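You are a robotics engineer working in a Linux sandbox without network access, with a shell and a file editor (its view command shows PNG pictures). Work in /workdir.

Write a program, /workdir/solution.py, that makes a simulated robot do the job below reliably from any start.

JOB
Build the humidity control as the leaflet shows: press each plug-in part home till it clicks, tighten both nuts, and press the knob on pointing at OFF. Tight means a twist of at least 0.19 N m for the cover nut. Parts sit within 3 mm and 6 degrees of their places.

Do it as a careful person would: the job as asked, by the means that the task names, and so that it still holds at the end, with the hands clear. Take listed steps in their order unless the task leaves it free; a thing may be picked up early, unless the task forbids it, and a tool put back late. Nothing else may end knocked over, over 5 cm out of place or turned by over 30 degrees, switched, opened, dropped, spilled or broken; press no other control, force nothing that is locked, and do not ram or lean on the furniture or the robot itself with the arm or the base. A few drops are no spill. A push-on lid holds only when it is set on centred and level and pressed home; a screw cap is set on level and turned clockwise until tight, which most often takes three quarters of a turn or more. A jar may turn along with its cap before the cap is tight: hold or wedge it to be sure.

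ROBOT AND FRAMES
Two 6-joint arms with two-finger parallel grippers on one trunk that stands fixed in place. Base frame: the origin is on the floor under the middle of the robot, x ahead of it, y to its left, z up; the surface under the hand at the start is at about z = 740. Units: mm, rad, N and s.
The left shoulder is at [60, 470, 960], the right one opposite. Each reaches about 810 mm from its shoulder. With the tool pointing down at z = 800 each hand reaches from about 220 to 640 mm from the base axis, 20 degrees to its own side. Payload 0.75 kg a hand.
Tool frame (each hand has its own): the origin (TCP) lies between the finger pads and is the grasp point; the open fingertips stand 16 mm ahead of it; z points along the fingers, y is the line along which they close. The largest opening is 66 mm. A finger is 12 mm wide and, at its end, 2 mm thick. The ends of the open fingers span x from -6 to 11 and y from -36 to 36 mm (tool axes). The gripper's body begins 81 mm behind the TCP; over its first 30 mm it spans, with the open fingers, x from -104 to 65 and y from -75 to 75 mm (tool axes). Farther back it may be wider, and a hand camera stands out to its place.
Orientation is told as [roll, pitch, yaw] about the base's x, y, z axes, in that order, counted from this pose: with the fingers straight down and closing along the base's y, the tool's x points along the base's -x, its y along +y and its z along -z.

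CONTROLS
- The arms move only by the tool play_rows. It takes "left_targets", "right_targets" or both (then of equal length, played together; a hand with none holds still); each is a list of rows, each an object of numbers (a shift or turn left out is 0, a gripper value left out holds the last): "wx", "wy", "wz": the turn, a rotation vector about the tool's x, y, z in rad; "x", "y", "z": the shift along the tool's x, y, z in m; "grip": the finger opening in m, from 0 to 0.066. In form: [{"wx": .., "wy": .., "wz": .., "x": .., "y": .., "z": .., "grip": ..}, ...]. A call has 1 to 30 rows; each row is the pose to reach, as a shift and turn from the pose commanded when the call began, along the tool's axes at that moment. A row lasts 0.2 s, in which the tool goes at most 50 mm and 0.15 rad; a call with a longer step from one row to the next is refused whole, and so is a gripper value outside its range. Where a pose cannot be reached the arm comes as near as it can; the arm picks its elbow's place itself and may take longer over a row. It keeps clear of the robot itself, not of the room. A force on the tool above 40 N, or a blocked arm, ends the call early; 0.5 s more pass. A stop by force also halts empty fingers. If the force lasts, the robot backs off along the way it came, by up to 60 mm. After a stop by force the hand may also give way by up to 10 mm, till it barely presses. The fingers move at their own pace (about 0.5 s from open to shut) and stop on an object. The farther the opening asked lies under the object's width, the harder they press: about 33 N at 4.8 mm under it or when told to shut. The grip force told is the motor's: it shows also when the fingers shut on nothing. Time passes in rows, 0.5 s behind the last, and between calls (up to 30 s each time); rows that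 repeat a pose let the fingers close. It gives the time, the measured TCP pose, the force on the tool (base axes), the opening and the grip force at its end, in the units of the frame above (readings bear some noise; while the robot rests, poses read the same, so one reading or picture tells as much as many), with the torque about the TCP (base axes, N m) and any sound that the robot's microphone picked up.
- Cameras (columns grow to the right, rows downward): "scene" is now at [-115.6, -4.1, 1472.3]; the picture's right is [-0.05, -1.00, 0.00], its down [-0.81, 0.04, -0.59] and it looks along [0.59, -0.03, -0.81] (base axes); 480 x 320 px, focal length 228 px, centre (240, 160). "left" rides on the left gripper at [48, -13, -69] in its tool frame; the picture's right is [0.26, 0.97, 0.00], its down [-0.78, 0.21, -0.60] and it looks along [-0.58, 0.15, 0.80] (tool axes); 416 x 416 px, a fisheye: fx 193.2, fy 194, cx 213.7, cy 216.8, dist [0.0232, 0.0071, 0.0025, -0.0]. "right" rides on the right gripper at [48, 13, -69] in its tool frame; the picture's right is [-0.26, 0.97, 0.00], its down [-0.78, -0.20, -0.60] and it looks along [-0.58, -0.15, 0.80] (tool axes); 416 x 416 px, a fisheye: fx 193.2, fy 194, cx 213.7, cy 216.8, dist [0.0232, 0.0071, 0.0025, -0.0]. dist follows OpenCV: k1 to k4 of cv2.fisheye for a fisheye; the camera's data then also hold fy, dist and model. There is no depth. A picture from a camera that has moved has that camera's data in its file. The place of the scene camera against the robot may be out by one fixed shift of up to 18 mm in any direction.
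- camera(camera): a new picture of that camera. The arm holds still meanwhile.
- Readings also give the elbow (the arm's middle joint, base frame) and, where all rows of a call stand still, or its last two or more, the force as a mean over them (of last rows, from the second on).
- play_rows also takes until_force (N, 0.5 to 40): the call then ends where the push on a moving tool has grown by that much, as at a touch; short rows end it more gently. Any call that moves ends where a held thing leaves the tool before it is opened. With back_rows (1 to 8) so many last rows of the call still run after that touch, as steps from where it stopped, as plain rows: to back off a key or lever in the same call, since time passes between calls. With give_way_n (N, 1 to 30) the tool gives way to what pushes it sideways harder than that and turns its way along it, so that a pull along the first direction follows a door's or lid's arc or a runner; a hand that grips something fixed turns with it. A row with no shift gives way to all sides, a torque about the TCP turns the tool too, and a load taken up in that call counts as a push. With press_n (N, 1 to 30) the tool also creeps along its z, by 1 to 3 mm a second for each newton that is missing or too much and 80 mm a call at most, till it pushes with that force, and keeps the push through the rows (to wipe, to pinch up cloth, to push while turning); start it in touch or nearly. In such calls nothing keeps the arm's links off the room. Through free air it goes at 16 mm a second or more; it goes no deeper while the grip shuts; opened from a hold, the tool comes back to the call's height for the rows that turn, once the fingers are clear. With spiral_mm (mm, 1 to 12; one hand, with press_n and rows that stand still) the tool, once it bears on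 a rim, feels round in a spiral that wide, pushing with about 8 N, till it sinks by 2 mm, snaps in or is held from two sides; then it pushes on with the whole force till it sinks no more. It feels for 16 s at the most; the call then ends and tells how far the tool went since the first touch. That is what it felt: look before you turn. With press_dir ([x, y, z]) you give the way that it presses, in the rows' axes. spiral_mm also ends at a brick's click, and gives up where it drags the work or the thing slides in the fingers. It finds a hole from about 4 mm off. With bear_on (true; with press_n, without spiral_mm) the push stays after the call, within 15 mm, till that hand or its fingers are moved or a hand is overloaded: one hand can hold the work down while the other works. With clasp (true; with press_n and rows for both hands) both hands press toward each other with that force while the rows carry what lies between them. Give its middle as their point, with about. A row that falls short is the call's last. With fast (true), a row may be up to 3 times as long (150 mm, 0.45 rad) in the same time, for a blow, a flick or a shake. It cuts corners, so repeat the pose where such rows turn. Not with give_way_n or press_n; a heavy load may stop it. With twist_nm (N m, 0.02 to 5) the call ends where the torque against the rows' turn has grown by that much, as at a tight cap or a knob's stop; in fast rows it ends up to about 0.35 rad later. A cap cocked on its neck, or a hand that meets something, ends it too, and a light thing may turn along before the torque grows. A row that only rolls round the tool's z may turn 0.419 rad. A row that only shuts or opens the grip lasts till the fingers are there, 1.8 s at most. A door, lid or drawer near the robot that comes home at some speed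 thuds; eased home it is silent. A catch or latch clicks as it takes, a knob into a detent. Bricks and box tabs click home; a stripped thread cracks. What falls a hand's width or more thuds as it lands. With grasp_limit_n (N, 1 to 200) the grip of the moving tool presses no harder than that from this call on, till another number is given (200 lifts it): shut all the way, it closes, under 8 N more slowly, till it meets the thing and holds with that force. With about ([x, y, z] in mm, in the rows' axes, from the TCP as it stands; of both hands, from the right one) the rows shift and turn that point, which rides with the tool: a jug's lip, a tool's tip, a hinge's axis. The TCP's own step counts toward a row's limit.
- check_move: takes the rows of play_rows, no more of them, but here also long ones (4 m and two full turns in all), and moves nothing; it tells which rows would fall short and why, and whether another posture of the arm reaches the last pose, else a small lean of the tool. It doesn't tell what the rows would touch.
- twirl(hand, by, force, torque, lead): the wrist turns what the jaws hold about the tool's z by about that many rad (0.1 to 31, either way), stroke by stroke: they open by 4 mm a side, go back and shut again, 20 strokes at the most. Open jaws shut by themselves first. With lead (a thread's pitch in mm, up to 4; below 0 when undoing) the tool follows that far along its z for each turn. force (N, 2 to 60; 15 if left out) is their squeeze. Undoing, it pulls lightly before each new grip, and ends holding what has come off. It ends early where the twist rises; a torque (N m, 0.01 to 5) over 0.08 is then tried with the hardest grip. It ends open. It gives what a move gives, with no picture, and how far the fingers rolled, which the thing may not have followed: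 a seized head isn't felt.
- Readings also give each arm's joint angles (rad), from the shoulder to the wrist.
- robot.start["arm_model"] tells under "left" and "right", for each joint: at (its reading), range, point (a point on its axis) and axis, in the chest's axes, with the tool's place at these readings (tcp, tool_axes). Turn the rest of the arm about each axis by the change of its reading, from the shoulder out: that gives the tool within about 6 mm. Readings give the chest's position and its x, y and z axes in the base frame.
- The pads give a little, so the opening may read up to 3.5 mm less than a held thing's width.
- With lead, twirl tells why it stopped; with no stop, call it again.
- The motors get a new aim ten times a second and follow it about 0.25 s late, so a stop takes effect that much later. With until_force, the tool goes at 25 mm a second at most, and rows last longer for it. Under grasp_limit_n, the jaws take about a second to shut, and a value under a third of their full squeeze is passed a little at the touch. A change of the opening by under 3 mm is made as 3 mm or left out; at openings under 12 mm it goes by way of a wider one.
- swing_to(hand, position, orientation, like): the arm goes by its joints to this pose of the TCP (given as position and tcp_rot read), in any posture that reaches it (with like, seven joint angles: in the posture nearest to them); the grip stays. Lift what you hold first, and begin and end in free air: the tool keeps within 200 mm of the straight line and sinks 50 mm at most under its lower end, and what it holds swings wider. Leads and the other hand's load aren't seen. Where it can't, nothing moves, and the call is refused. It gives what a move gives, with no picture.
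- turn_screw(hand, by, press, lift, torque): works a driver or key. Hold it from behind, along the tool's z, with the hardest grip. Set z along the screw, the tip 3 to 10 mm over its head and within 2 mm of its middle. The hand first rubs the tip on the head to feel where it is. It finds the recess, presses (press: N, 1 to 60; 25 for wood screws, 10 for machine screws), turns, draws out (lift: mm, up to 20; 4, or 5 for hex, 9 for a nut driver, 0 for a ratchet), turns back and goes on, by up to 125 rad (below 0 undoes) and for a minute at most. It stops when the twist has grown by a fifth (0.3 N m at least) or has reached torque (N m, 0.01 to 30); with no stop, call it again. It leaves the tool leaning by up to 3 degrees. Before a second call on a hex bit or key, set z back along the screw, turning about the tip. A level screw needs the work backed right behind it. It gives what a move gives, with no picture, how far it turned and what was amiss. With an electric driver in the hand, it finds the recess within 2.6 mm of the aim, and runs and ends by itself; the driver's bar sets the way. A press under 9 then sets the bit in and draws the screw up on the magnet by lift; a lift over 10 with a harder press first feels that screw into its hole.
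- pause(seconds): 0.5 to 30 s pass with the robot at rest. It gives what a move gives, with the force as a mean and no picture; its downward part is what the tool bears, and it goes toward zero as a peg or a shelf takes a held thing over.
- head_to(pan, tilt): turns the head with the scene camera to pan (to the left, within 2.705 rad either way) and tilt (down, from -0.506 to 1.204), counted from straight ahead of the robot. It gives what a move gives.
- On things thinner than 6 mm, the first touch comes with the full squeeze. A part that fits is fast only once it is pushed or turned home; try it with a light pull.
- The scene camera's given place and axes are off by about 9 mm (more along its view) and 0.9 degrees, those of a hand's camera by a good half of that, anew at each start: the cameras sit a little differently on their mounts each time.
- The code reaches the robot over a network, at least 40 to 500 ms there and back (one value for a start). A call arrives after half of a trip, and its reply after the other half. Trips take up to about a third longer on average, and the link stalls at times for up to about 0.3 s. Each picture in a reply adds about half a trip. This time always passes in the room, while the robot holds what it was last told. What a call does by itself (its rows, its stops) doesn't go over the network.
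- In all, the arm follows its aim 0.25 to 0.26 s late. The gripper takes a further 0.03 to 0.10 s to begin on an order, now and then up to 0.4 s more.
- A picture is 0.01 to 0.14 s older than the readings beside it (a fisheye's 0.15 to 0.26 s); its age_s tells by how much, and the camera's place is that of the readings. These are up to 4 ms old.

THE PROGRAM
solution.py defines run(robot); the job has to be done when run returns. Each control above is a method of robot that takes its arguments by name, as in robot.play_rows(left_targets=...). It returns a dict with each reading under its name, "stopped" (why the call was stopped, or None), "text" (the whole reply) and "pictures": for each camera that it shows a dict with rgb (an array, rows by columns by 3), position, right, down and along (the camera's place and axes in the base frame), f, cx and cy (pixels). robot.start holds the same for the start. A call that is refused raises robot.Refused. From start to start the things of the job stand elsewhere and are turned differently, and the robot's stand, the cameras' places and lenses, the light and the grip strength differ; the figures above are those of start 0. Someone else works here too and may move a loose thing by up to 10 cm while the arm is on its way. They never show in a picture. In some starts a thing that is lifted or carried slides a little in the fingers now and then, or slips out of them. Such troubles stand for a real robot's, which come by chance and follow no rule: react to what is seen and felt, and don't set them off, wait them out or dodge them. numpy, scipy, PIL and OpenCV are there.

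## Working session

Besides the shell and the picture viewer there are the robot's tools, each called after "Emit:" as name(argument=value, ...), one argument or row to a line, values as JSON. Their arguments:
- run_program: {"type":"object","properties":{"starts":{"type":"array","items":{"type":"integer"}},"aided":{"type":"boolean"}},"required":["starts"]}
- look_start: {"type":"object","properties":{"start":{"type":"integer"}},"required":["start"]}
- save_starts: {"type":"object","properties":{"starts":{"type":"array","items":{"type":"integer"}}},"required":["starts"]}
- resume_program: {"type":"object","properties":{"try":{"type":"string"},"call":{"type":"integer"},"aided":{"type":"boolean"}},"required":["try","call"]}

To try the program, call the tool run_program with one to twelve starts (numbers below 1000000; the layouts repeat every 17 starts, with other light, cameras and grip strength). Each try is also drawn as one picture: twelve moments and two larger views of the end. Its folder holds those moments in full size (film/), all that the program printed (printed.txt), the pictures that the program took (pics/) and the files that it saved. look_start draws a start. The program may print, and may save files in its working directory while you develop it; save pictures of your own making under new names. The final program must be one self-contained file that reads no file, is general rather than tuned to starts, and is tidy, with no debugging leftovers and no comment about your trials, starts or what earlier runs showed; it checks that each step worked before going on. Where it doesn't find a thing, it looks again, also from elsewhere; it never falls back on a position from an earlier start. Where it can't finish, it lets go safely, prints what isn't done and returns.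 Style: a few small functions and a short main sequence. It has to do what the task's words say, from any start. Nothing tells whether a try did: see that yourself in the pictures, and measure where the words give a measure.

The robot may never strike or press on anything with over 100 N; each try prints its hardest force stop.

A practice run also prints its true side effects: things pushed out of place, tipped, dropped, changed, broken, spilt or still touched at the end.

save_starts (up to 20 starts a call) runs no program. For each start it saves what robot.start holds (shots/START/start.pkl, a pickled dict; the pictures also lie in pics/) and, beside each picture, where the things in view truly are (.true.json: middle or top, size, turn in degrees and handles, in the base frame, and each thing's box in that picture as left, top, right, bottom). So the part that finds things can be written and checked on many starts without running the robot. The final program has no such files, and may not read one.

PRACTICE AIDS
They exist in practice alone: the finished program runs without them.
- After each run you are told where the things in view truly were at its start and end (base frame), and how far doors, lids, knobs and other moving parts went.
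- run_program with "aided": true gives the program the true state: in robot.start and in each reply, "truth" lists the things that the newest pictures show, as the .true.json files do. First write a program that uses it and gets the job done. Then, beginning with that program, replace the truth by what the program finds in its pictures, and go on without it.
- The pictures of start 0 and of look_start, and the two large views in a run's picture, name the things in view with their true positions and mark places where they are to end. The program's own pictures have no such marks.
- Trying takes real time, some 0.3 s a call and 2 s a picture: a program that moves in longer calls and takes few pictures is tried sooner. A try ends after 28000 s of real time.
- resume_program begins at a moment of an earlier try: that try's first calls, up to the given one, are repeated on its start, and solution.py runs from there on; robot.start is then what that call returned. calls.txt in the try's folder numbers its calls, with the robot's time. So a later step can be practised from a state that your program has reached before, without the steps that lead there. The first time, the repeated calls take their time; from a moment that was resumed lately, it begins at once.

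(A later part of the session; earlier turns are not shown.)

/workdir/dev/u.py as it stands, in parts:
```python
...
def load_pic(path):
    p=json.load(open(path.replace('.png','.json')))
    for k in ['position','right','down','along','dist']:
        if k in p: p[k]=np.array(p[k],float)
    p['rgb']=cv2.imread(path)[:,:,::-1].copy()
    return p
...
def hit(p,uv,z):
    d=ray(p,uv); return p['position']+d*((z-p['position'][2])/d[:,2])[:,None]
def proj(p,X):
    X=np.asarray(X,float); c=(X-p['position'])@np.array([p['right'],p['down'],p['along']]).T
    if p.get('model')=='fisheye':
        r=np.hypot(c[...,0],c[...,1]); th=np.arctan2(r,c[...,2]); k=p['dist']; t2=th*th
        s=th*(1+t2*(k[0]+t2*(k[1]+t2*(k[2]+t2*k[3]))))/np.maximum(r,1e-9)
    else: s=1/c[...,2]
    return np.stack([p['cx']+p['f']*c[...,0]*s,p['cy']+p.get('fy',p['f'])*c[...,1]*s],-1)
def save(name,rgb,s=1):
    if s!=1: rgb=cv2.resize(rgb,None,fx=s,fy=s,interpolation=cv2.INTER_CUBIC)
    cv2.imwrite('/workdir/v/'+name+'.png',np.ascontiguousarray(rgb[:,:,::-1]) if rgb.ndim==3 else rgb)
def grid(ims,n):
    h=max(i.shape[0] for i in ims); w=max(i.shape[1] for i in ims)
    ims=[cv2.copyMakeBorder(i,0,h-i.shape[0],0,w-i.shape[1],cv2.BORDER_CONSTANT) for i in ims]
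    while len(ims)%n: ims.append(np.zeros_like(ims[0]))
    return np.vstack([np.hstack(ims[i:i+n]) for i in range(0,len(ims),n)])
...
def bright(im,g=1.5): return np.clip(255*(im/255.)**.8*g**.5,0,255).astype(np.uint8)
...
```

View /workdir/v/a.png

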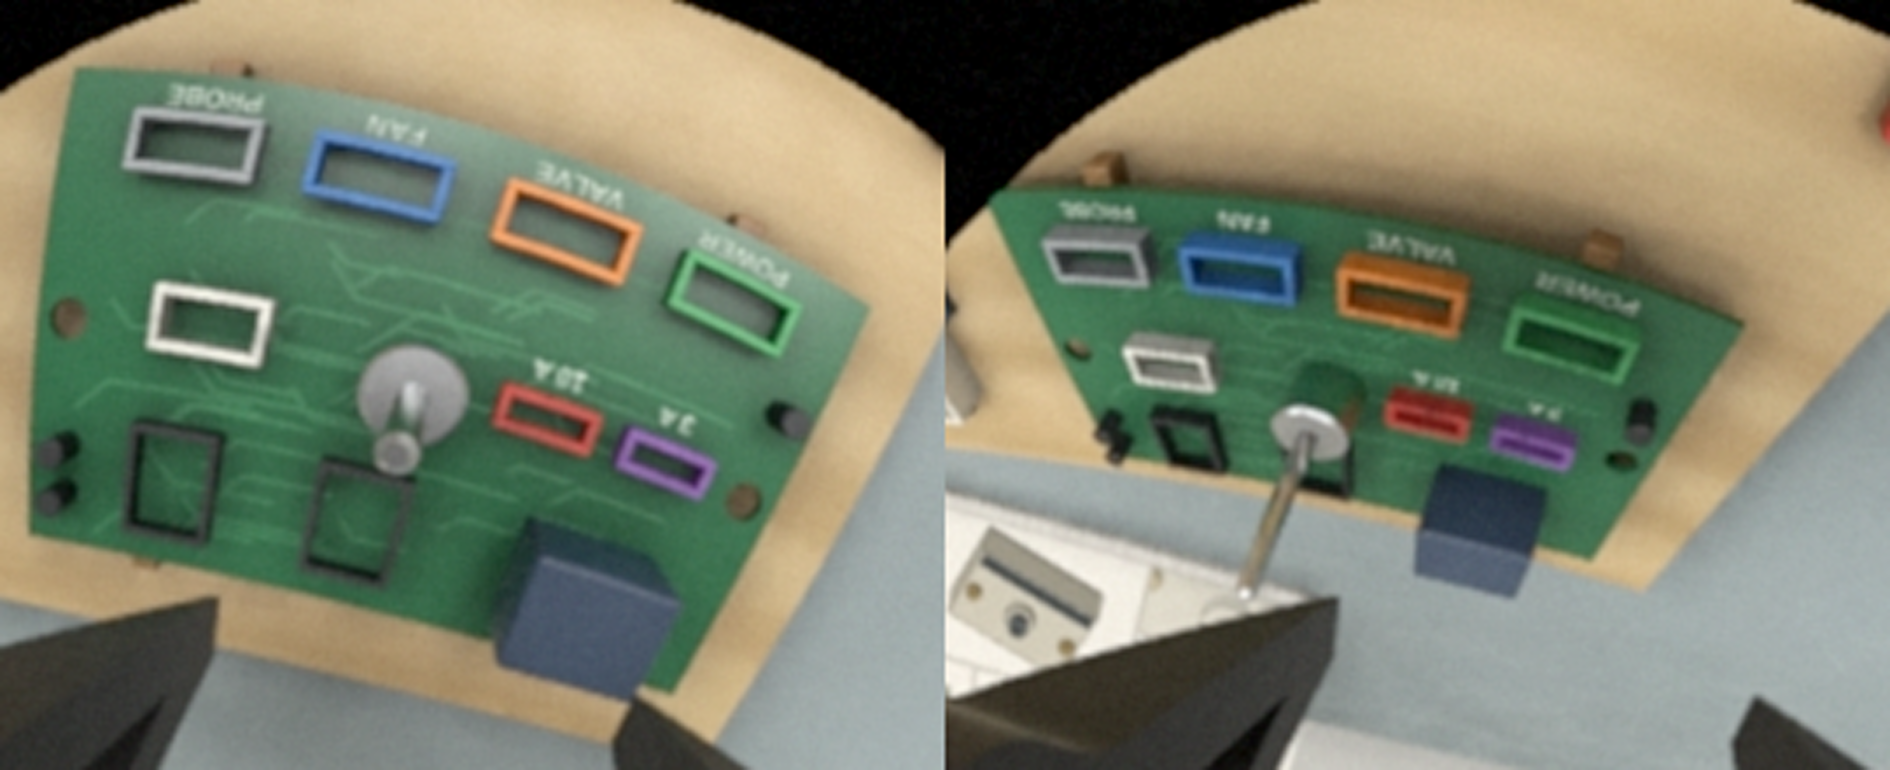

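```bash
cd /workdir/dev; cat >> u.py <<'EOF'
def moved(p,x):
    q=dict(p); R=Rot.from_rotvec(x[3:]).as_matrix(); q['position']=p['position']+x[:3]
    for k in ['right','down','along']: q[k]=R@p[k]
    return q
def pnp(p,X,uv):
    from scipy.optimize import least_squares
    r=least_squares(lambda x:np.r_[(proj(moved(p,x),np.array(X,float))-np.array(uv)).ravel(),x[:3]*.01],np.zeros(6)); print('pnp',r.x[:3].round(1),np.degrees(r.x[3:]).round(2),np.abs(r.fun).max().round(2))
    return moved(p,r.x)
def ortho(p,c,hx,hy,z,s,step=10):
    X,Y=np.meshgrid(np.arange(hx,-hx,-1/s)+c[0],np.arange(hy,-hy,-1/s)+c[1],indexing='ij')
    m=proj(p,np.stack([X,Y,np.full_like(X,z)],-1)).astype(np.float32)
    im=bright(cv2.remap(p['rgb'],m[...,0],m[...,1],cv2.INTER_CUBIC),1.2)
    if step:
        for x in range(-(hx//step)*step,hx,step):
            for y in range(-(hy//step)*step,hy,step):
                cv2.circle(im,(int((hy-y)*s),int((hx-x)*s)),2 if x%50==0 and y%50==0 else 1,(255,0,255),-1)
    return im
EOF
cat > t2.py <<'EOF'
from u import *
from scipy.optimize import least_squares
D='../runs/005_start0/pics/'
c=np.array([540,295,762.])
C=np.array([[-60,-95,0],[-60,95,0],[60,95,0],[60,-95,0]])+c
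f1=lambda uv:(np.array(uv,float)+.5)/3.5-.5+[90,0]
f2=lambda uv:(np.array(uv,float)-[945,0]+.5)/3.5-.5+[40,0]
p1=pnp(load_pic(D+'017_left.png'),C,f1([(77,68),(871,304),(675,692),(29,530)]))
p2=pnp(load_pic(D+'024_left.png'),np.r_[C[:3],[c+[0,-86,0]],[c+[0,86,0]]],f2([(990,203),(1745,323),(1592,561),(1078,349),(1622,461)]))
print('holes',hit(p1,f1([(68,318),(743,501)]),762)-c)
def tri(a,b):
    r=least_squares(lambda X:np.r_[proj(p1,X)-f1(a),proj(p2,X)-f2(b)],c); return (r.x-c).round(1),np.abs(r.fun).max().round(1)
for n,a,b in [('shaft top',(397,452),(1246,594)),('pot top',(413,396),(1310,430)),('orange FR',(516,180),(1345,276)),('orange FL',(643,231),(1467,290)),('orange BL',(623,284),(1460,337)),('orange BR',(491,236),(1338,315)),('white BL',(262,368),(1214,391)),('white BR',(146,348),(1134,382)),('tr FR',(535,552),(1420,527)),('tr FL',(681,603),(1538,543)),('tr BL',(633,697),(1514,596)),('tr BR',(498,661),(1415,573)),('cap',(792,420),(1640,428))]: print(n,tri(a,b))
for n,pts in dict(grey=[(138,107),(268,119),(254,185),(123,165)],blue=[(320,131),(457,162),(439,223),(303,192)],green=[(688,249),(803,310),(779,355),(667,298)],white=[(158,281),(275,299),(262,368),(146,348)],red=[(510,382),(604,414),(588,456),(493,422)],purple=[(633,427),(717,462),(697,500),(615,466)],r1=[(136,419),(226,432),(211,546),(123,532)],r2=[(326,455),(416,477),(384,587),(301,573)]).items():
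    P=hit(p1,f1(pts),767.5)-c; print(n,P.mean(0).round(1),np.ptp(P,axis=0).round(1))
print(hit(p1,f1([(57,452),(55,497)]),774)-c)
print('tr foot',hit(p1,f1([(529,519),(655,558)]),762)-c, 'pot r',hit(p1,f1([(359,392),(468,402)]),775)-c,hit(p1,f1([(376,450),(419,455)]),832)-c)
print('pegs',hit(p1,f1([(230,68),(748,222),(147,562)]),764)-c,hit(p2,f2([(1103,172),(1602,250)]),764)-c)
EOF
python3 t2.py
```

```text
pnp [-2.6  3.7  6.6] [-0.49  1.19  1.  ] 0.49
pnp [-3.4  3.1  3. ] [0.85 0.44 1.85] 1.53
holes [[  0.71070426 -86.64913877   0.        ]
 [  0.71861338  86.10132812   0.        ]]
shaft top (array([ 0.4,  0.4, 68.9]), np.float64(2.0))
pot top (array([ 0.7, -0.3, 16.8]), np.float64(1.4))
orange FR (array([-49.1,   7. ,   8.4]), np.float64(0.4))
orange FL (array([-49. ,  35. ,   5.1]), np.float64(1.1))
orange BL (array([-35.9,  35.1,   6.9]), np.float64(0.5))
orange BR (array([-36.1,   5.5,   8.1]), np.float64(0.9))
white BL (array([  4.2, -35. ,   5.5]), np.float64(1.5))
white BR (array([  4.3, -63.1,   5.6]), np.float64(1.2))
tr FR (array([23.7, 34. , 26. ]), np.float64(0.1))
tr FL (array([25.2, 71.1, 21.7]), np.float64(1.2))
tr BL (array([49.4, 68.7, 28.5]), np.float64(0.6))
tr BR (array([50.5, 34.6, 28. ]), np.float64(0.4))
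cap (array([-23.7,  84. ,   8.3]), np.float64(0.1))
grey [-43.  -60.1   5.5] [14.8 30.7  0. ]
blue [-42.6 -19.5   5.5] [13.9 29.2  0. ]
green [-42.7  61.1   5.5] [12.8 30.7  0. ]
white [ -3.3 -48.3   5.5] [16.  28.3  0. ]
red [-1.5 30.9  5.5] [10.6 23.3  0. ]
purple [-1.1 60.8  5.5] [10.6 23.1  0. ]
r1 [ 36.6 -51.4   5.5] [31.1 24.4  0. ]
r2 [36.5 -4.6  5.5] [31.6 21.5  0. ]
[[ 31.42572815 -80.36115514  12.        ]
 [ 43.21906094 -80.52296359  12.        ]]
tr foot [[24.75253355 35.84782278  0.        ]
 [23.69669284 70.62353228  0.        ]] pot r [[  3.74090754 -10.81096947  13.        ]
 [ -0.42043359  11.91764097  13.        ]] [[ 8.23946162e-01 -1.85451563e+00  7.00000000e+01]
 [-5.39704469e-02  3.88853179e+00  7.00000000e+01]]
pegs [[-61.23633744 -57.5684039    2.        ]
 [-61.67635809  57.73324671   2.        ]
 [ 61.16698698 -57.59944728   2.        ]] [[-68.11745155 -54.64567144   2.        ]
 [-67.72919887  59.55082171   2.        ]]
```

```bash
mkdir -p /workdir/src; cd /workdir/src; cat > a_geometry.py <<'EOF'
import itertools

import cv2
import numpy as np
from scipy.spatial import ConvexHull
from scipy.spatial.transform import Rotation

X, Y, Z = np.eye(3)


# ---------------------------------------------------------------- poses (4 x 4 matrices, mm)

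def unit(v):
    return v / np.maximum(np.linalg.norm(v, axis=-1, keepdims=True), 1e-12)


def turn(vector):
    return Rotation.from_rotvec(np.array(vector, float)).as_matrix()


def turn_vector(matrix):
    return Rotation.from_matrix(matrix).as_rotvec()


def pose(place=(0, 0, 0), axes=np.eye(3)):
    result = np.eye(4)
    result[:3, :3], result[:3, 3] = axes, place
    return result


def inverse(p):
    return pose(-p[:3, :3].T @ p[:3, 3], p[:3, :3].T)


def apply(p, points):
    return np.asarray(points, float) @ p[:3, :3].T + p[:3, 3]


def shifted(p, shift):
    return pose(shift) @ p


def twisted(p, twist, pivot=None):
    """The pose turned by twist[3:] about the pivot (its own origin if none) and shifted by twist[:3]."""
    pivot = p[:3, 3] if pivot is None else pivot
    axes = turn(twist[3:])
    return pose(pivot - axes @ pivot + twist[:3], axes) @ p


def difference(goal, p):
    """The twist that takes p to the goal."""
    return np.r_[goal[:3, 3] - p[:3, 3], turn_vector(goal[:3, :3] @ p[:3, :3].T)]


def distance(a, b):
    """How far two poses are apart, in mm and in degrees."""
    twist = difference(a, b)
    return np.linalg.norm(twist[:3]), np.degrees(np.linalg.norm(twist[3:]))


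def heading(vector):
    return np.arctan2(vector[1], vector[0])


def spread(mm, degrees):
    """Information matrix of a pose that is known this well; each figure is one value or one per axis."""
    return np.diag(np.r_[np.broadcast_to(mm, 3), np.radians(np.broadcast_to(degrees, 3))] ** -2.0)


# ---------------------------------------------------------------- shapes made of convex solids

def box(x, y, z, colour):
    return np.array(list(itertools.product(x, y, z)), float), colour


def block(x, y, depth, width, z, colour):
    return box((x - depth / 2, x + depth / 2), (y - width / 2, y + width / 2), z, colour)


def disc(x, y, radius, z, colour, sides=16):
    angles = np.arange(sides) * 2 * np.pi / sides
    return np.array([(x + radius * np.cos(a), y + radius * np.sin(a), h) for h in z for a in angles]), colour


def frame(x, y, depth, width, wall, z, colour):
    """Four walls round a rectangular opening."""
    return ([block(x + s * (depth + wall) / 2, y, wall, width + 2 * wall, z, colour) for s in (-1, 1)]
            + [block(x, y + s * (width + wall) / 2, depth, wall, z, colour) for s in (-1, 1)])


class Shape:
    """Coloured convex solids, with points along their edges."""

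    def __init__(self, solids, step=1.0):
        self.solids = solids
        self.colours = np.array([colour for _, colour in solids], float)
        self.corners = np.vstack([points for points, _ in solids])
        self.middles = np.array([(points.min(0) + points.max(0)) / 2 for points, _ in solids])
        self.radii = np.array([np.linalg.norm(p - m, axis=1).max() for (p, _), m in zip(solids, self.middles)])
        faces, edges, first = [], [], 0
        for points, _ in solids:
            planes, sides = self._hull(points)
            faces.append(planes)
            edges += [(first + a, first + b, n, m) for a, b, n, m in sides]
            first += len(points)
        self.is_box = np.array([len(planes) <= 6 for planes in faces])
        self.planes = np.tile(np.float32([0, 0, 0, -1]), (len(faces), max(map(len, faces)), 1))
        for i, planes in enumerate(faces):
            self.planes[i, :len(planes)] = planes
        self._sample(*map(np.array, zip(*edges)), step)

    @staticmethod
    def _hull(points):
        hull = ConvexHull(points)
        alike = np.abs(hull.equations[:, None] - hull.equations).max(2) < 1e-4
        face = alike.argmax(1)
        sides = [(*np.delete(hull.simplices[i], k), hull.equations[i, :3], hull.equations[j, :3])
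                 for i in range(len(face)) for k, j in enumerate(hull.neighbors[i]) if i < j and face[i] != face[j]]
        return hull.equations[np.unique(face)], sides

    def _sample(self, start, end, normal_a, normal_b, step):
        length = np.linalg.norm(self.corners[end] - self.corners[start], axis=1)
        count = np.round(length / step + 0.1).astype(int)
        edge = np.repeat(np.arange(len(count)), count)
        self.fraction = (np.arange(len(edge)) - np.repeat(np.cumsum(count) - count, count) + 0.5) / count[edge]
        self.start, self.end = start[edge], end[edge]
        along = self.corners[self.end] - self.corners[self.start]
        self.points = self.corners[self.start] + along * self.fraction[:, None]
        self.tangents = along / count[edge, None]
        self.normal_a, self.normal_b = normal_a[edge], normal_b[edge]
        self.rounded = np.sum(self.normal_a * self.normal_b, 1) > 0.85
        self.rank = np.arange(len(edge)) * 0.618034 % 1

    def cast(self, origin, rays):
        """Distance, colour and normal of what each ray meets first (distance inf if nothing)."""
        to_middle = self.middles - origin
        along = np.float32(rays) @ np.float32(to_middle.T)
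        outside = np.sum(to_middle ** 2, 1) - self.radii ** 2
        ray, solid = np.nonzero(along > np.where(outside > 0, np.sqrt(np.abs(outside)), -np.inf))
        depth, normals = np.full(len(ray), np.inf), np.zeros((len(ray), 3))
        height = np.float32(self.planes[..., :3] @ origin + self.planes[..., 3])
        for group, count in ((self.is_box[solid], 6), (~self.is_box[solid], self.planes.shape[1])):
            facing = self.planes[solid[group], :count, :3]
            slope = np.einsum("nkj,nj->nk", facing, np.float32(rays[ray[group]]))
            reach = -height[solid[group], :count] / np.where(slope == 0, 1e-9, slope)
            entries = np.where(slope < 0, reach, -np.inf)
            entry, leave = entries.max(1), np.where(slope >= 0, reach, np.inf).min(1)
            depth[group] = np.where((entry <= leave) & (entry > 0), entry, np.inf)
            normals[group] = facing[np.arange(len(entry)), entries.argmax(1)]
        nearest = np.full(len(rays), np.inf)
        np.minimum.at(nearest, ray, depth)
        won = np.isfinite(depth) & (depth == nearest[ray])
        colour, normal = np.zeros((len(rays), 3)), np.zeros((len(rays), 3))
        colour[ray[won]], normal[ray[won]] = self.colours[solid[won]], normals[won]
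        return nearest, colour, normal


def cast(things, origin, rays):
    """Distance, colour, normal and index of the first of the (shape, pose) pairs that each ray meets."""
    depth, owner = np.full(len(rays), np.inf), np.full(len(rays), -1)
    colour, normal = np.zeros((len(rays), 3)), np.zeros((len(rays), 3))
    for i, (shape, at) in enumerate(things):
        d, c, n = shape.cast(apply(inverse(at), origin), rays @ at[:3, :3])
        nearer = d < depth
        depth[nearer], colour[nearer], normal[nearer], owner[nearer] = d[nearer], c[nearer], n[nearer] @ at[:3, :3].T, i
    return depth, colour, normal, owner
EOF
cat > c_vision.py <<'EOF'


# ---------------------------------------------------------------- pictures, and fitting shapes to their edges

class View:
    """A picture with its lens, the camera's pose, and what hides parts of it (in the camera's frame)."""

    def __init__(self, picture):
        self.rgb = np.float32(picture["rgb"])
        self.smooth = cv2.GaussianBlur(self.rgb, (0, 0), 0.6)
        self.focal = np.array([picture["f"], picture.get("fy", picture["f"])])
        self.centre = np.array([picture["cx"], picture["cy"]])
        self.dist = picture["dist"] if picture.get("model") == "fisheye" else None
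        axes = np.array([picture["right"], picture["down"], picture["along"]]).T
        self.camera = pose(picture["position"], Rotation.from_matrix(axes).as_matrix())
        self.riders = []

    def _bulge(self, angle):
        return 1 + angle ** 2 * np.polyval(self.dist[::-1], angle ** 2)

    def project(self, points):
        local = apply(inverse(self.camera), points)
        if self.dist is None:
            scale = 1 / np.maximum(local[..., 2], 1e-3)
        else:
            radius = np.maximum(np.hypot(local[..., 0], local[..., 1]), 1e-9)
            angle = np.arctan2(radius, local[..., 2])
            scale = angle * self._bulge(angle) / radius
        return self.centre + self.focal * local[..., :2] * scale[..., None]

    def rays(self, pixels):
        flat = (pixels - self.centre) / self.focal
        if self.dist is None:
            return unit(np.c_[flat, np.ones(len(flat))]) @ self.camera[:3, :3].T
        angle = radius = np.maximum(np.linalg.norm(flat, axis=1), 1e-9)
        for _ in range(5):
            angle = radius / self._bulge(angle)
        return np.c_[flat * (np.sin(angle) / radius)[:, None], np.cos(angle)] @ self.camera[:3, :3].T

    def shows(self, pixels, border=4):
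        inside = np.all((pixels > border) & (pixels < np.array(self.rgb.shape[1::-1]) - 1 - border), -1)
        if self.dist is not None:
            inside &= np.linalg.norm(pixels - self.centre, axis=-1) < LENS_CIRCLE - border
        return inside

    def colours(self, pixels):
        return cv2.remap(self.smooth, np.float32(pixels), None, cv2.INTER_LINEAR, borderMode=cv2.BORDER_REPLICATE)

    def cast(self, things, pixels):
        things = things + [(shape, self.camera @ at) for shape, at in self.riders]
        return cast(things, self.camera[:3, 3], self.rays(pixels))


def lit(colour, normal):
    return colour * (0.65 + 0.35 * normal[:, 2:])


def visible_edges(view, shape, at, others, spacing):
    """The edge points that should show: index, pixel, direction across, and the colour step to look for."""
    sight = shape.points - apply(inverse(at), view.camera[:3, 3])
    front_a, front_b = np.sum(sight * shape.normal_a, 1) < 0, np.sum(sight * shape.normal_b, 1) < 0
    index = np.flatnonzero(np.where(shape.rounded, front_a ^ front_b, front_a | front_b))
    pixels = view.project(apply(at, shape.points[index]))
    along = view.project(apply(at, shape.points[index] + shape.tangents[index])) - pixels
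    keep = view.shows(pixels) & (shape.rank[index] * spacing < np.linalg.norm(along, axis=1))
    index, pixels, across = index[keep], pixels[keep], unit(along[keep]) @ [[0, 1], [-1, 0]]
    probes = np.vstack([pixels + across * offset for offset in (-0.7, 0.7, 0)])
    depth, colour, normal, owner = (np.split(a, 3) for a in view.cast([(shape, at)] + others, probes))
    seen = depth[2] > np.linalg.norm(sight[index], axis=1) - 0.8
    seen &= np.all(np.isfinite(depth[:2]) | (not others), 0)
    before, after = (np.where(owner[k][:, None] < 0, BACKDROP, lit(colour[k], normal[k])) for k in (0, 1))
    same = np.all(colour[0] == colour[1], 1)
    seen &= ~same | (np.sum(normal[0] * normal[1], 1) < 0.8)
    either_way = same & (np.abs(normal[0][:, 2] - normal[1][:, 2]) < 0.4)
    mean = unit(before + after)
    step = after - before
    step = np.where(same[:, None], mean * np.where(np.sum(step * mean, 1, keepdims=True) < 0, -1, 1),
                    unit(step - 0.75 * mean * np.sum(step * mean, 1, keepdims=True)))
    return index[seen], pixels[seen], across[seen], step[seen], either_way[seen]


def edge_offsets(view, pixels, across, step, either_way, reach):
    """The three clearest colour steps across each edge point: how far off (px) and how clear (0 to 1)."""
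    offsets = np.arange(-reach - 1, reach + 1.1, 0.5)
    line = pixels[:, None] + across[:, None] * offsets[:, None]
    beside = (across @ [[0, 1], [-1, 0]])[:, None]
    profile = np.einsum("nsc,nc->ns", sum(view.colours(line + k * beside) for k in (-1, 0, 1)) / 3, step)
    slope = profile[:, 2:] - profile[:, :-2]
    slope = np.where(either_way[:, None], np.abs(slope), slope)
    left, middle, right = slope[:, :-2], slope[:, 1:-1], slope[:, 2:]
    peaks = np.where((middle > left) & (middle >= right) & view.shows(line[:, 2:-2], 2), np.maximum(middle, 0), 0)
    places = offsets[2:-2] + 0.25 * (right - left) / np.maximum(2 * middle - left - right, 1e-6)
    best = np.argsort(-peaks, 1)[:, :3 + int(reach) // 8]
    peaks = np.take_along_axis(peaks, best, 1)
    clear = peaks ** 2 / (peaks ** 2 + 3.0 ** 2 + 0.25 * peaks[:, :1] ** 2) * 1.25
    return np.where(peaks > 0, np.take_along_axis(places, best, 1), 0), clear


def edge_evidence(views, shape, at, others, pivot, reach, spacing):
    """For the edge points of all views: their motion (px) per twist of the shape, offsets and clearness."""
    found = []
    for view in views:
        index, pixels, across, step, either_way = visible_edges(view, shape, at, others, spacing)
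        if len(index):
            points = apply(at, shape.points[index])
            slide = np.stack([np.sum((view.project(points + 0.01 * axis) - pixels) * across, 1) / 0.01
                              for axis in (X, Y, Z)], 1)
            found.append((np.c_[slide, np.cross(points - pivot, slide)],
                          *edge_offsets(view, pixels, across, step, either_way, reach)))
    return [np.vstack(column) for column in zip(*found)]


def agreement(offsets, clear, moved, width):
    return clear * np.exp(-0.5 * ((offsets - moved[..., None]) / width) ** 2)


def best_guess(motion, offsets, clear, prior, drift, width):
    """The twist, of many drawn from the prior, under which most edge points fall on colour steps."""
    draws = np.random.default_rng(0).standard_normal((600, 6)) @ np.linalg.cholesky(np.linalg.inv(prior)).T
    draws[0] = drift
    some = slice(None, None, 1 + len(motion) // 400)
    votes = agreement(offsets[some], clear[some], (draws - drift) @ motion[some].T, width).max(2).sum(1)
    return draws[votes.argmax()] - drift


class Fit:
    """The pose near a given one at which a shape's edges best match the views, and how well they do."""

    def __init__(self, views, shape, at, others, prior, reach=6, pivot=None, spacing=2.5):
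        pivot = at[:3, 3] if pivot is None else pivot
        self.pose, self.score, self.count, self.information = at, 0.0, 0, np.zeros((6, 6))
        drift = np.zeros(6)
        reaches = [r for r in (reach, reach / 2, reach / 4) if r > 3.5] + [3, 2]
        for r in reaches:
            evidence = edge_evidence(views, shape, self.pose, others, pivot + drift[:3], round(r), spacing)
            if not evidence:
                return
            twist = best_guess(*evidence, prior, drift, r / 5) if r == reach and r > 7 else np.zeros(6)
            twist = self._settle(*evidence, prior, drift, twist, np.geomspace(r / 2.5, max(r / 8, 0.6), 10))
            self.pose = twisted(self.pose, twist, pivot + drift[:3])
            drift = drift + twist
        self.surprise = np.sqrt(drift @ prior @ drift)

    def _settle(self, motion, offsets, clear, prior, drift, twist, widths):
        for width in widths:
            moved = motion @ twist
            match = agreement(offsets, clear, moved, width)
            share = match / (match.sum(1, keepdims=True) + 0.3)
            trust = 1 / (max(width, 0.6) ** 2 * (1 + len(motion) / 150))
            self.information = trust * (motion.T * share.sum(1)) @ motion
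            pull = trust * motion.T @ np.sum(share * (offsets - moved[:, None]), 1)
            twist = twist + np.linalg.solve(self.information + prior, pull - prior @ (drift + twist))
        self.score, self.count = agreement(offsets, clear, motion @ twist, 0.8).max(1).mean(), len(motion)
        return twist
EOF
cd ../dev; cat > m.py <<'EOF'
"parametrised models for measuring"
import sys,numpy as np
exec(open('/workdir/src/a_geometry.py').read()); LENS_CIRCLE=222; BACKDROP=np.array([170.,160,135])
exec(open('/workdir/src/c_vision.py').read())
from u import load_pic,save,grid,label,bright
import u
WOOD=(195,160,110);TABLE=(135,148,150);PCBG=(40,105,65);BLACK=(35,38,40);WHITE=(205,200,188);STEEL=(150,150,150);NAVY=(50,62,80);BRASS=(170,135,45);POCK=(160,115,75)
COL=dict(green=(60,160,80),orange=(220,110,40),blue=(50,105,190),grey=(140,143,150),red=(190,45,45),purple=(135,70,170),sensor=(210,208,200),relay=(225,185,35))
PP=dict(t=2.,sh=6.,wall=2.,px=-42.5,p0=60.,p1=20.,p2=-20.,p3=-60.,pd=9.5,pw=25.5,fx=-1.5,f0=31.,f1=61.,fd=6.,fw=19.,sx=-3.,sy=-48.,sd=11.,sw=23.5,rx=36.5,r0=-5.,r1=-51.,rd=26.,rw=19.5,tx=37.,ty=53.,td=26.,tw=35.,th=26.,potr=11.,poth=16.,shr=3.,top=70.,hy=86.,hr=4.,cx=-24.,cy=84.,cr=3.5,ch=11.,dx=31.5,ex=43.,dy=-80.,dr=3.,dh=11.)
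def pcb_solids(p):
    z=(0,p['sh']); w=p['wall']
    S=[block(0,0,120,190,(-p['t'],0),PCBG)]
    for k,c in zip(['p0','p1','p2','p3'],['green','orange','blue','grey']): S+=frame(p['px'],p[k],p['pd'],p['pw'],w,z,COL[c])
    for k,c in zip(['f0','f1'],['red','purple']): S+=frame(p['fx'],p[k],p['fd'],p['fw'],w,z,COL[c])
    S+=frame(p['sx'],p['sy'],p['sd'],p['sw'],w,z,COL['sensor'])
    for k in['r0','r1']: S+=frame(p['rx'],p[k],p['rd'],p['rw'],w,z,BLACK)
    S+=[block(p['tx'],p['ty'],p['td'],p['tw'],(0,p['th']),NAVY),disc(0,0,p['potr'],(0,p['poth']),STEEL),disc(0,0,p['shr'],(p['poth'],p['top']),STEEL)]
    S+=[disc(0,s*p['hy'],p['hr'],(0,.05),(90,75,55)) for s in(-1,1)]
    S+=[disc(p['cx'],p['cy'],p['cr'],(0,p['ch']),BLACK),disc(p['dx'],p['dy'],p['dr'],(0,p['dh']),BLACK),disc(p['ex'],p['dy'],p['dr'],(0,p['dh']),BLACK)]
    return S
def finger_rough(sg,o):
    pts=[(8,-1,19),(-5,-1,19),(8,2,19),(-5,2,19),(-24,4,-52),(22,3,-45),(22,26,-45),(-24,28,-40),(15,25,-28),(-24,28,-82),(20,28,-82),(-24,4,-82),(20,4,-82)]
    return np.array([(x,sg*(y+o/2),z) for x,y,z in pts],float),(30,30,30)
def draw(view,shape,at,others=[],s=3,im=None,col=(255,0,255),sp=3):
    if im is None: im=np.ascontiguousarray(bright(cv2.resize(view.rgb,None,fx=s,fy=s,interpolation=cv2.INTER_CUBIC).clip(0,255),1.1))
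    i,px,ac,st,ew=visible_edges(view,shape,at,others,sp)
    for p in px: cv2.circle(im,tuple(np.round(((p+.5)*s-.5)*8).astype(int)),6,col,-1,cv2.LINE_AA,3)
    return im
def as_pic(v):
    return dict(rgb=v.rgb.astype(np.uint8),position=v.camera[:3,3],right=v.camera[:3,0],down=v.camera[:3,1],along=v.camera[:3,2],f=v.focal[0],fy=v.focal[1],cx=v.centre[0],cy=v.centre[1],dist=v.dist,model='fisheye' if v.dist is not None else None)
MOUNT={s:pose([48,-13*g,-69.2],Rotation.from_matrix(np.array([[.2556*g,.9668,.002],[-.7762,.2052*g,-.5962],[-.5764,.152*g,.8029]]).T).as_matrix()) for s,g in(('left',1),('right',-1))}
def hand_view(path,o=66):
    v=View(load_pic(path)); side='left' if 'left' in path else 'right'
    v.riders=[(Shape([finger_rough(1,o+3),finger_rough(-1,o+3),finger_rough(1,o-6),finger_rough(-1,o-6)],50),inverse(MOUNT[side]))]; v.side=side; v.cam0=v.camera.copy(); return v
def locate(v,shape,at,others,prior,reach):
    f=Fit([v],shape,at,others,prior,reach,pivot=v.camera[:3,3]); v.camera=at@inverse(f.pose)@v.camera; return f
EOF
cat > t3.py <<'EOF'
from m import *
import time
t=time.time(); pcb=Shape(pcb_solids(PP)); print(time.time()-t,len(pcb.points))
ground=Shape([block(0,0,320,760,(-12,0),WOOD),block(100,0,800,1400,(-30,-12),TABLE)],5)
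D='../runs/005_start0/pics/'; at=pose([540,295,762]); oth=[(ground,pose([470,40,752]))]
ims=[]
for n in [6,8,10,13,15,17,19,24,29,34,36,41,46]:
    v=hand_view(D+f'{n:03d}_left.png'); t=time.time()
    f=locate(v,pcb,at,oth,spread(5,2),24); d=difference(v.camera,v.cam0)
    print(n,round(f.score,2),f.count,d[:3].round(1),np.degrees(d[3:]).round(2),round(time.time()-t,2))
    if n in(17,29,34,41): ims.append(draw(v,pcb,at,oth)[:700,150:1100])
save('a',grid(ims,2))
EOF
python3 t3.py
```

```text
0.011361360549926758 7636
6 0.7 1330 [-2.6  2.4  5.8] [0.03 1.4  1.23] 0.13
8 0.7 1108 [-2.9  3.3  6.5] [-0.36  1.23  1.18] 0.13
10 0.69 1206 [-2.3  2.1  7.4] [0.13 1.41 1.15] 0.12
13 0.68 1194 [-3.6  2.4  5.2] [0.23 0.88 1.28] 0.13
15 0.68 1420 [-2.8  2.4  5.6] [0.06 1.08 1.22] 0.12
17 0.67 1561 [-2.9  2.   5.5] [0.07 1.1  1.25] 0.13
19 0.66 1381 [-1.1  3.2  5.6] [-0.51  1.56  1.14] 0.12
24 0.65 1246 [-3.1  3.8 -0.9] [ 0.44 -0.22  2.29] 0.12
29 0.67 1278 [-2.2  3.8 -0.8] [ 0.49 -0.06  2.38] 0.12
34 0.58 1221 [-0.9  6.6 -0.6] [-1.6   0.8   0.69] 0.11
36 0.63 1364 [-0.8  7.7 -0.8] [-1.67  0.76  0.58] 0.12
41 0.66 1392 [ 0.  -2.7  1.3] [0.68 0.66 1.93] 0.13
46 0.58 949 [-0.5  2.6  0.4] [ 0.02 -0.64  2.42] 0.1
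```

View /workdir/v/a.png

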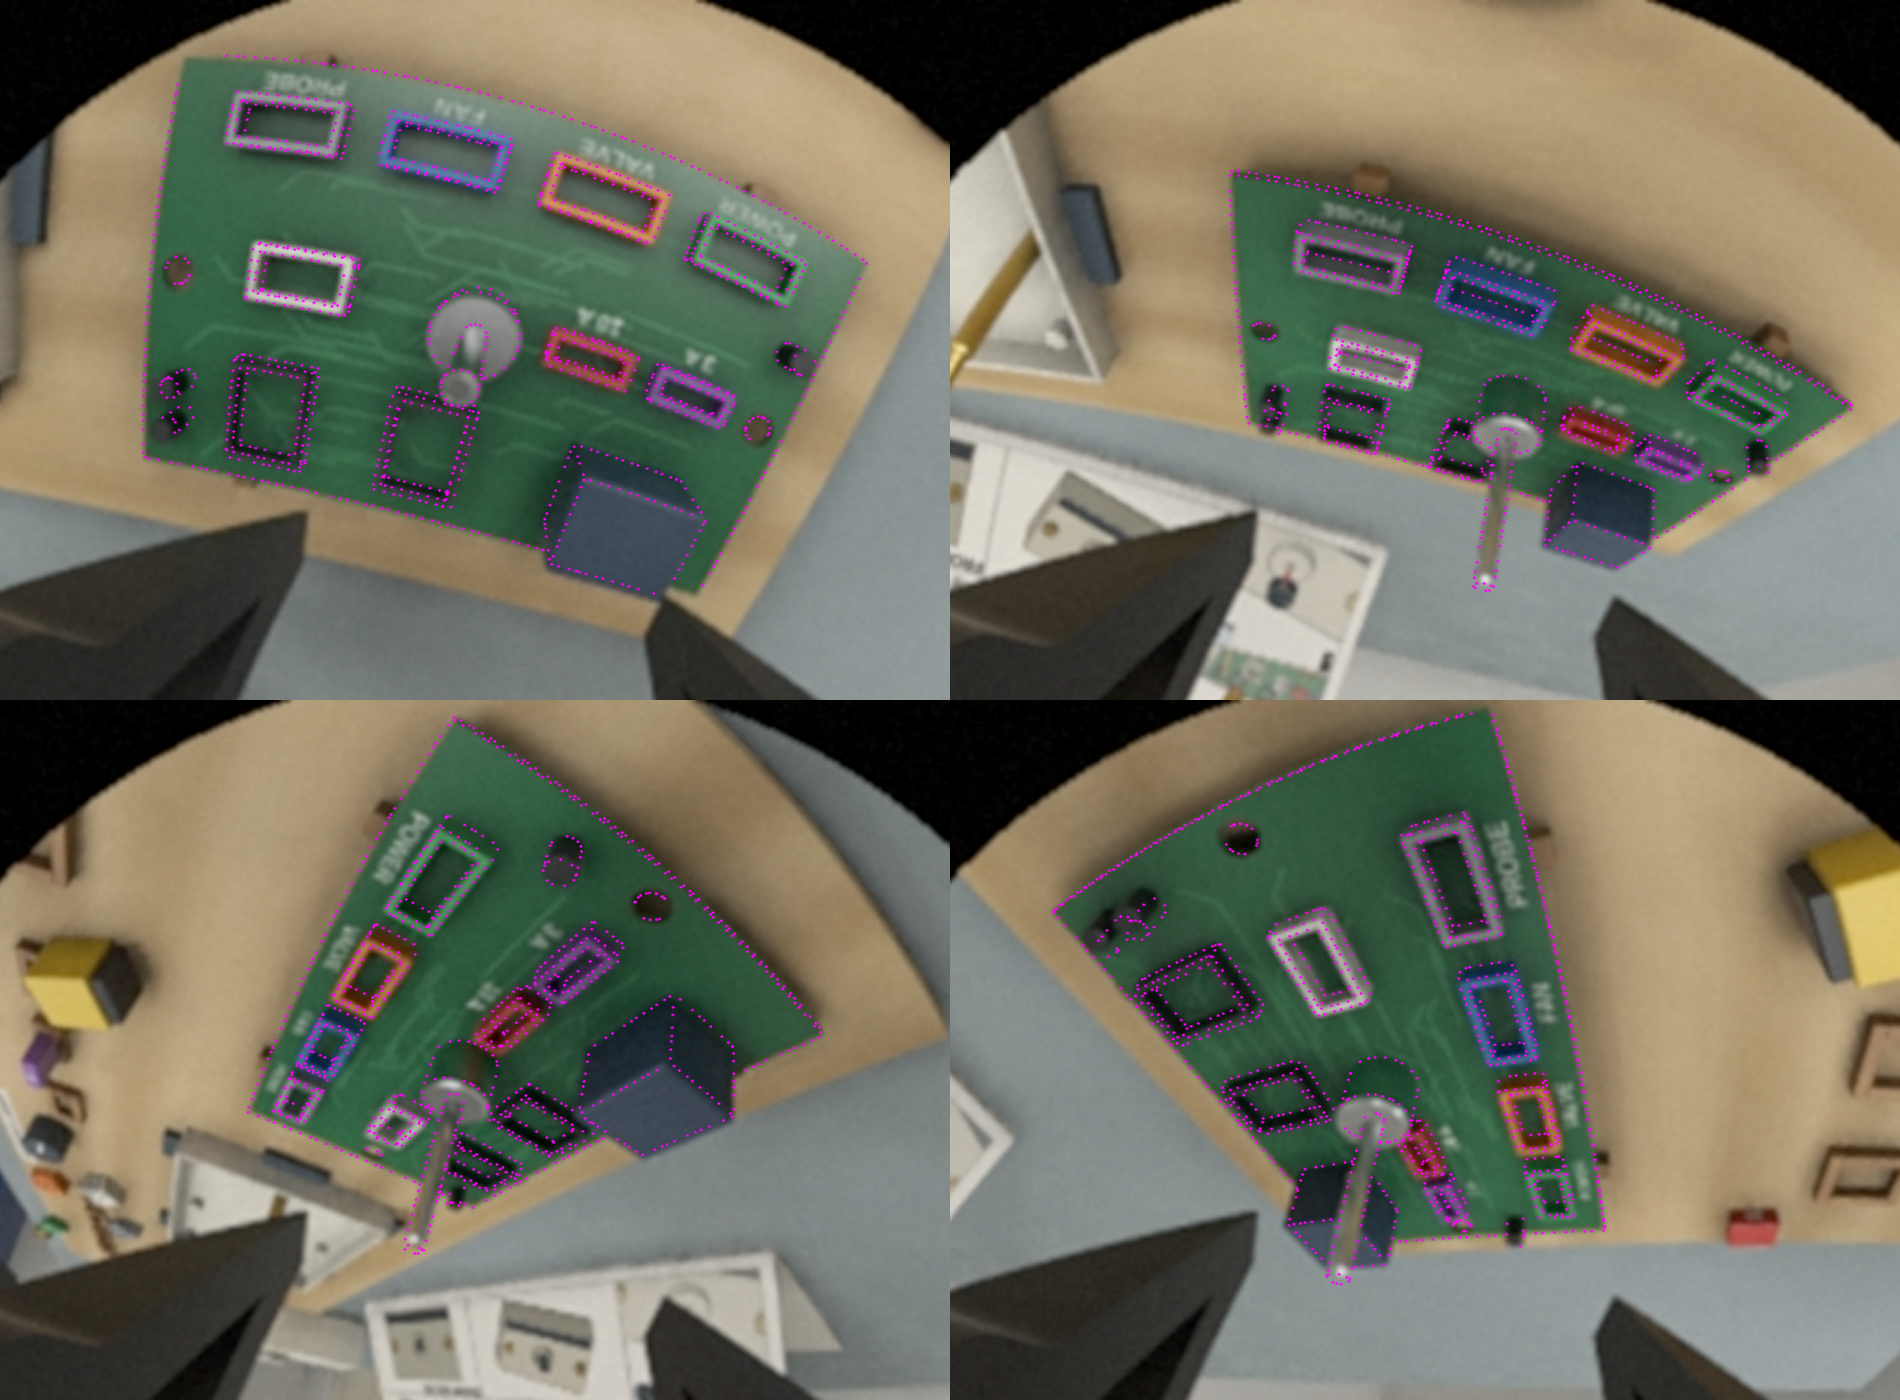

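```bash
cd /workdir/dev; cat >> m.py <<'EOF'
def bundle(items,builder,P,free,reach=4,iters=8,step=1.,move='camera',psig=3.,prior=None,verbose=True):
    "items: [view, pose, others, key]; builder(P,key)->solids. move: 'camera' (each view free), None (fixed), or 'object' (pose shared by key)"
    P=dict(P); P0=dict(P); prior=spread(5,2) if prior is None else prior
    keys=sorted(set(it[3] for it in items),key=str); nf=len(free)
    for k in range(iters):
        width=np.geomspace(reach/2,.6,iters-1).tolist()+[.6]; width=width[k]
        sh={}; dV={}
        for key in keys:
            sh[key]=Shape(builder(P,key),step)
            dV[key]=np.array([(np.vstack([s[0] for s in builder({**P,f:P[f]+.01},key)])-sh[key].corners)/.01 for f in free])
        slots={}
        for i,it in enumerate(items): slots.setdefault(i if move=='camera' else it[4] if len(it)>4 else it[3],len(slots))
        n=nf+6*len(slots); A=np.zeros((n,n)); b=np.zeros(n); sc=[]
        for i,it in enumerate(items):
            v,at,oth,key=it[:4]; s=sh[key]
            idx,px,ac,st,ew=visible_edges(v,s,at,oth,1.5)
            if len(idx)<3: continue
            pts=apply(at,s.points[idx]); sl=np.stack([np.sum((v.project(pts+.01*a)-px)*ac,1)/.01 for a in(X,Y,Z)],1)
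            off,cl=edge_offsets(v,px,ac,st,ew,int(max(2,np.ceil(width*2))))
            f=s.fraction[idx][None,:,None]; dP=dV[key][:,s.start[idx]]*(1-f)+dV[key][:,s.end[idx]]*f
            piv=v.camera[:3,3] if move=='camera' else at[:3,3]
            J=np.c_[np.einsum('fnj,nj->nf',dP,sl@at[:3,:3]),sl,np.cross(pts-piv,sl)]
            m=agreement(off,cl,np.zeros(len(idx)),width); shr=m/(m.sum(1,keepdims=True)+.3)
            sc.append(agreement(off,cl,np.zeros(len(idx)),.8).max(1).mean())
            sl_=slots[i if move=='camera' else it[4] if len(it)>4 else it[3]]
            ii=np.r_[np.arange(nf),nf+6*sl_+np.arange(6)]
            A[np.ix_(ii,ii)]+=(J.T*shr.sum(1))@J; b[ii]+=J.T@(shr*off).sum(1)
        A[:nf,:nf]+=np.eye(nf)/psig**2*4
        for j in range(len(slots)): A[nf+6*j:nf+6*j+6,nf+6*j:nf+6*j+6]+=prior*(4 if move else 1e9)
        x=np.linalg.solve(A,b)*1.3
        for f,d in zip(free,x): P[f]+=d
        for i,it in enumerate(items):
            j=slots[i if move=='camera' else it[4] if len(it)>4 else it[3]]; tw=x[nf+6*j:nf+6*j+6]; v=it[0]
            if move=='camera': v.camera=it[1]@inverse(twisted(it[1],tw,v.camera[:3,3]))@v.camera
            elif move: it[1]=twisted(it[1],tw)
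    sd=np.sqrt(np.diag(np.linalg.inv(A)))[:nf]*2
    if verbose: print('score',np.mean(sc).round(3),' '.join(f'{f}={P[f]:.2f}'+('?' if s>.3 else '') for f,s in zip(free,sd)))
    return P
EOF
cat > t4.py <<'EOF'
from m import *
import pickle
pcb=Shape(pcb_solids(PP))
ground=Shape([block(0,0,320,760,(-12,0),WOOD),block(100,0,800,1400,(-30,-12),TABLE)],5)
D='../runs/005_start0/pics/'; at=pose([540,295,762]); oth=[(ground,pose([470,40,752]))]
items=[]
for n in [6,8,10,13,15,17,19,24,29,34,36,41,46]:
    v=hand_view(D+f'{n:03d}_left.png'); locate(v,pcb,at,oth,spread(5,2),24); items.append([v,at,oth,0])
P=bundle(items,lambda p,k:pcb_solids(p),PP,list(PP),5,12)
P=bundle(items,lambda p,k:pcb_solids(p),P,list(PP),2,8)
pickle.dump(P,open('pcbP.pkl','wb'))
# kit orthophotos
ims=[]
vs=[items[k][0] for k in(1,3)]
ims=[u.ortho(as_pic(vs[0]),(470,340),160,110,0+752,2.6),u.ortho(as_pic(vs[1]),(470,190),160,150,752,2.6)]
save('a',np.hstack(ims))
EOF
python3 t4.py
```

```text
score 0.757 t=8.61 sh=6.22 wall=2.58 px=-43.11 p0=60.38 p1=20.12 p2=-20.16 p3=-60.51 pd=9.29 pw=24.34 fx=-1.76 f0=30.14 f1=60.33 fd=5.31 fw=18.08 sx=-3.78 sy=-48.48 sd=10.33 sw=22.32 rx=36.41 r0=-5.20 r1=-52.54 rd=24.08 rw=17.96 tx=37.43 ty=52.24 td=29.20 tw=35.15 th=26.38 potr=11.11 poth=17.53 shr=3.02 top=67.58 hy=85.97 hr=4.88 cx=-24.00 cy=84.49 cr=3.89 ch=9.82? dx=32.43 ex=45.52? dy=-83.80 dr=3.83 dh=9.51?
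score 0.75 t=9.30 sh=6.21 wall=2.58 px=-43.15 p0=60.35 p1=20.10 p2=-20.21 p3=-60.54 pd=9.28 pw=24.33 fx=-1.80 f0=30.10 f1=60.31 fd=5.30 fw=18.06 sx=-3.81 sy=-48.53 sd=10.32 sw=22.29 rx=36.40 r0=-5.25 r1=-52.58 rd=24.08 rw=17.96 tx=37.38 ty=52.20 td=29.17 tw=35.13 th=26.41 potr=11.11 poth=17.48 shr=3.01 top=67.55 hy=85.99 hr=4.89 cx=-24.08 cy=84.43 cr=3.86 ch=9.96? dx=32.43 ex=45.48? dy=-83.85 dr=3.85 dh=9.45?
```

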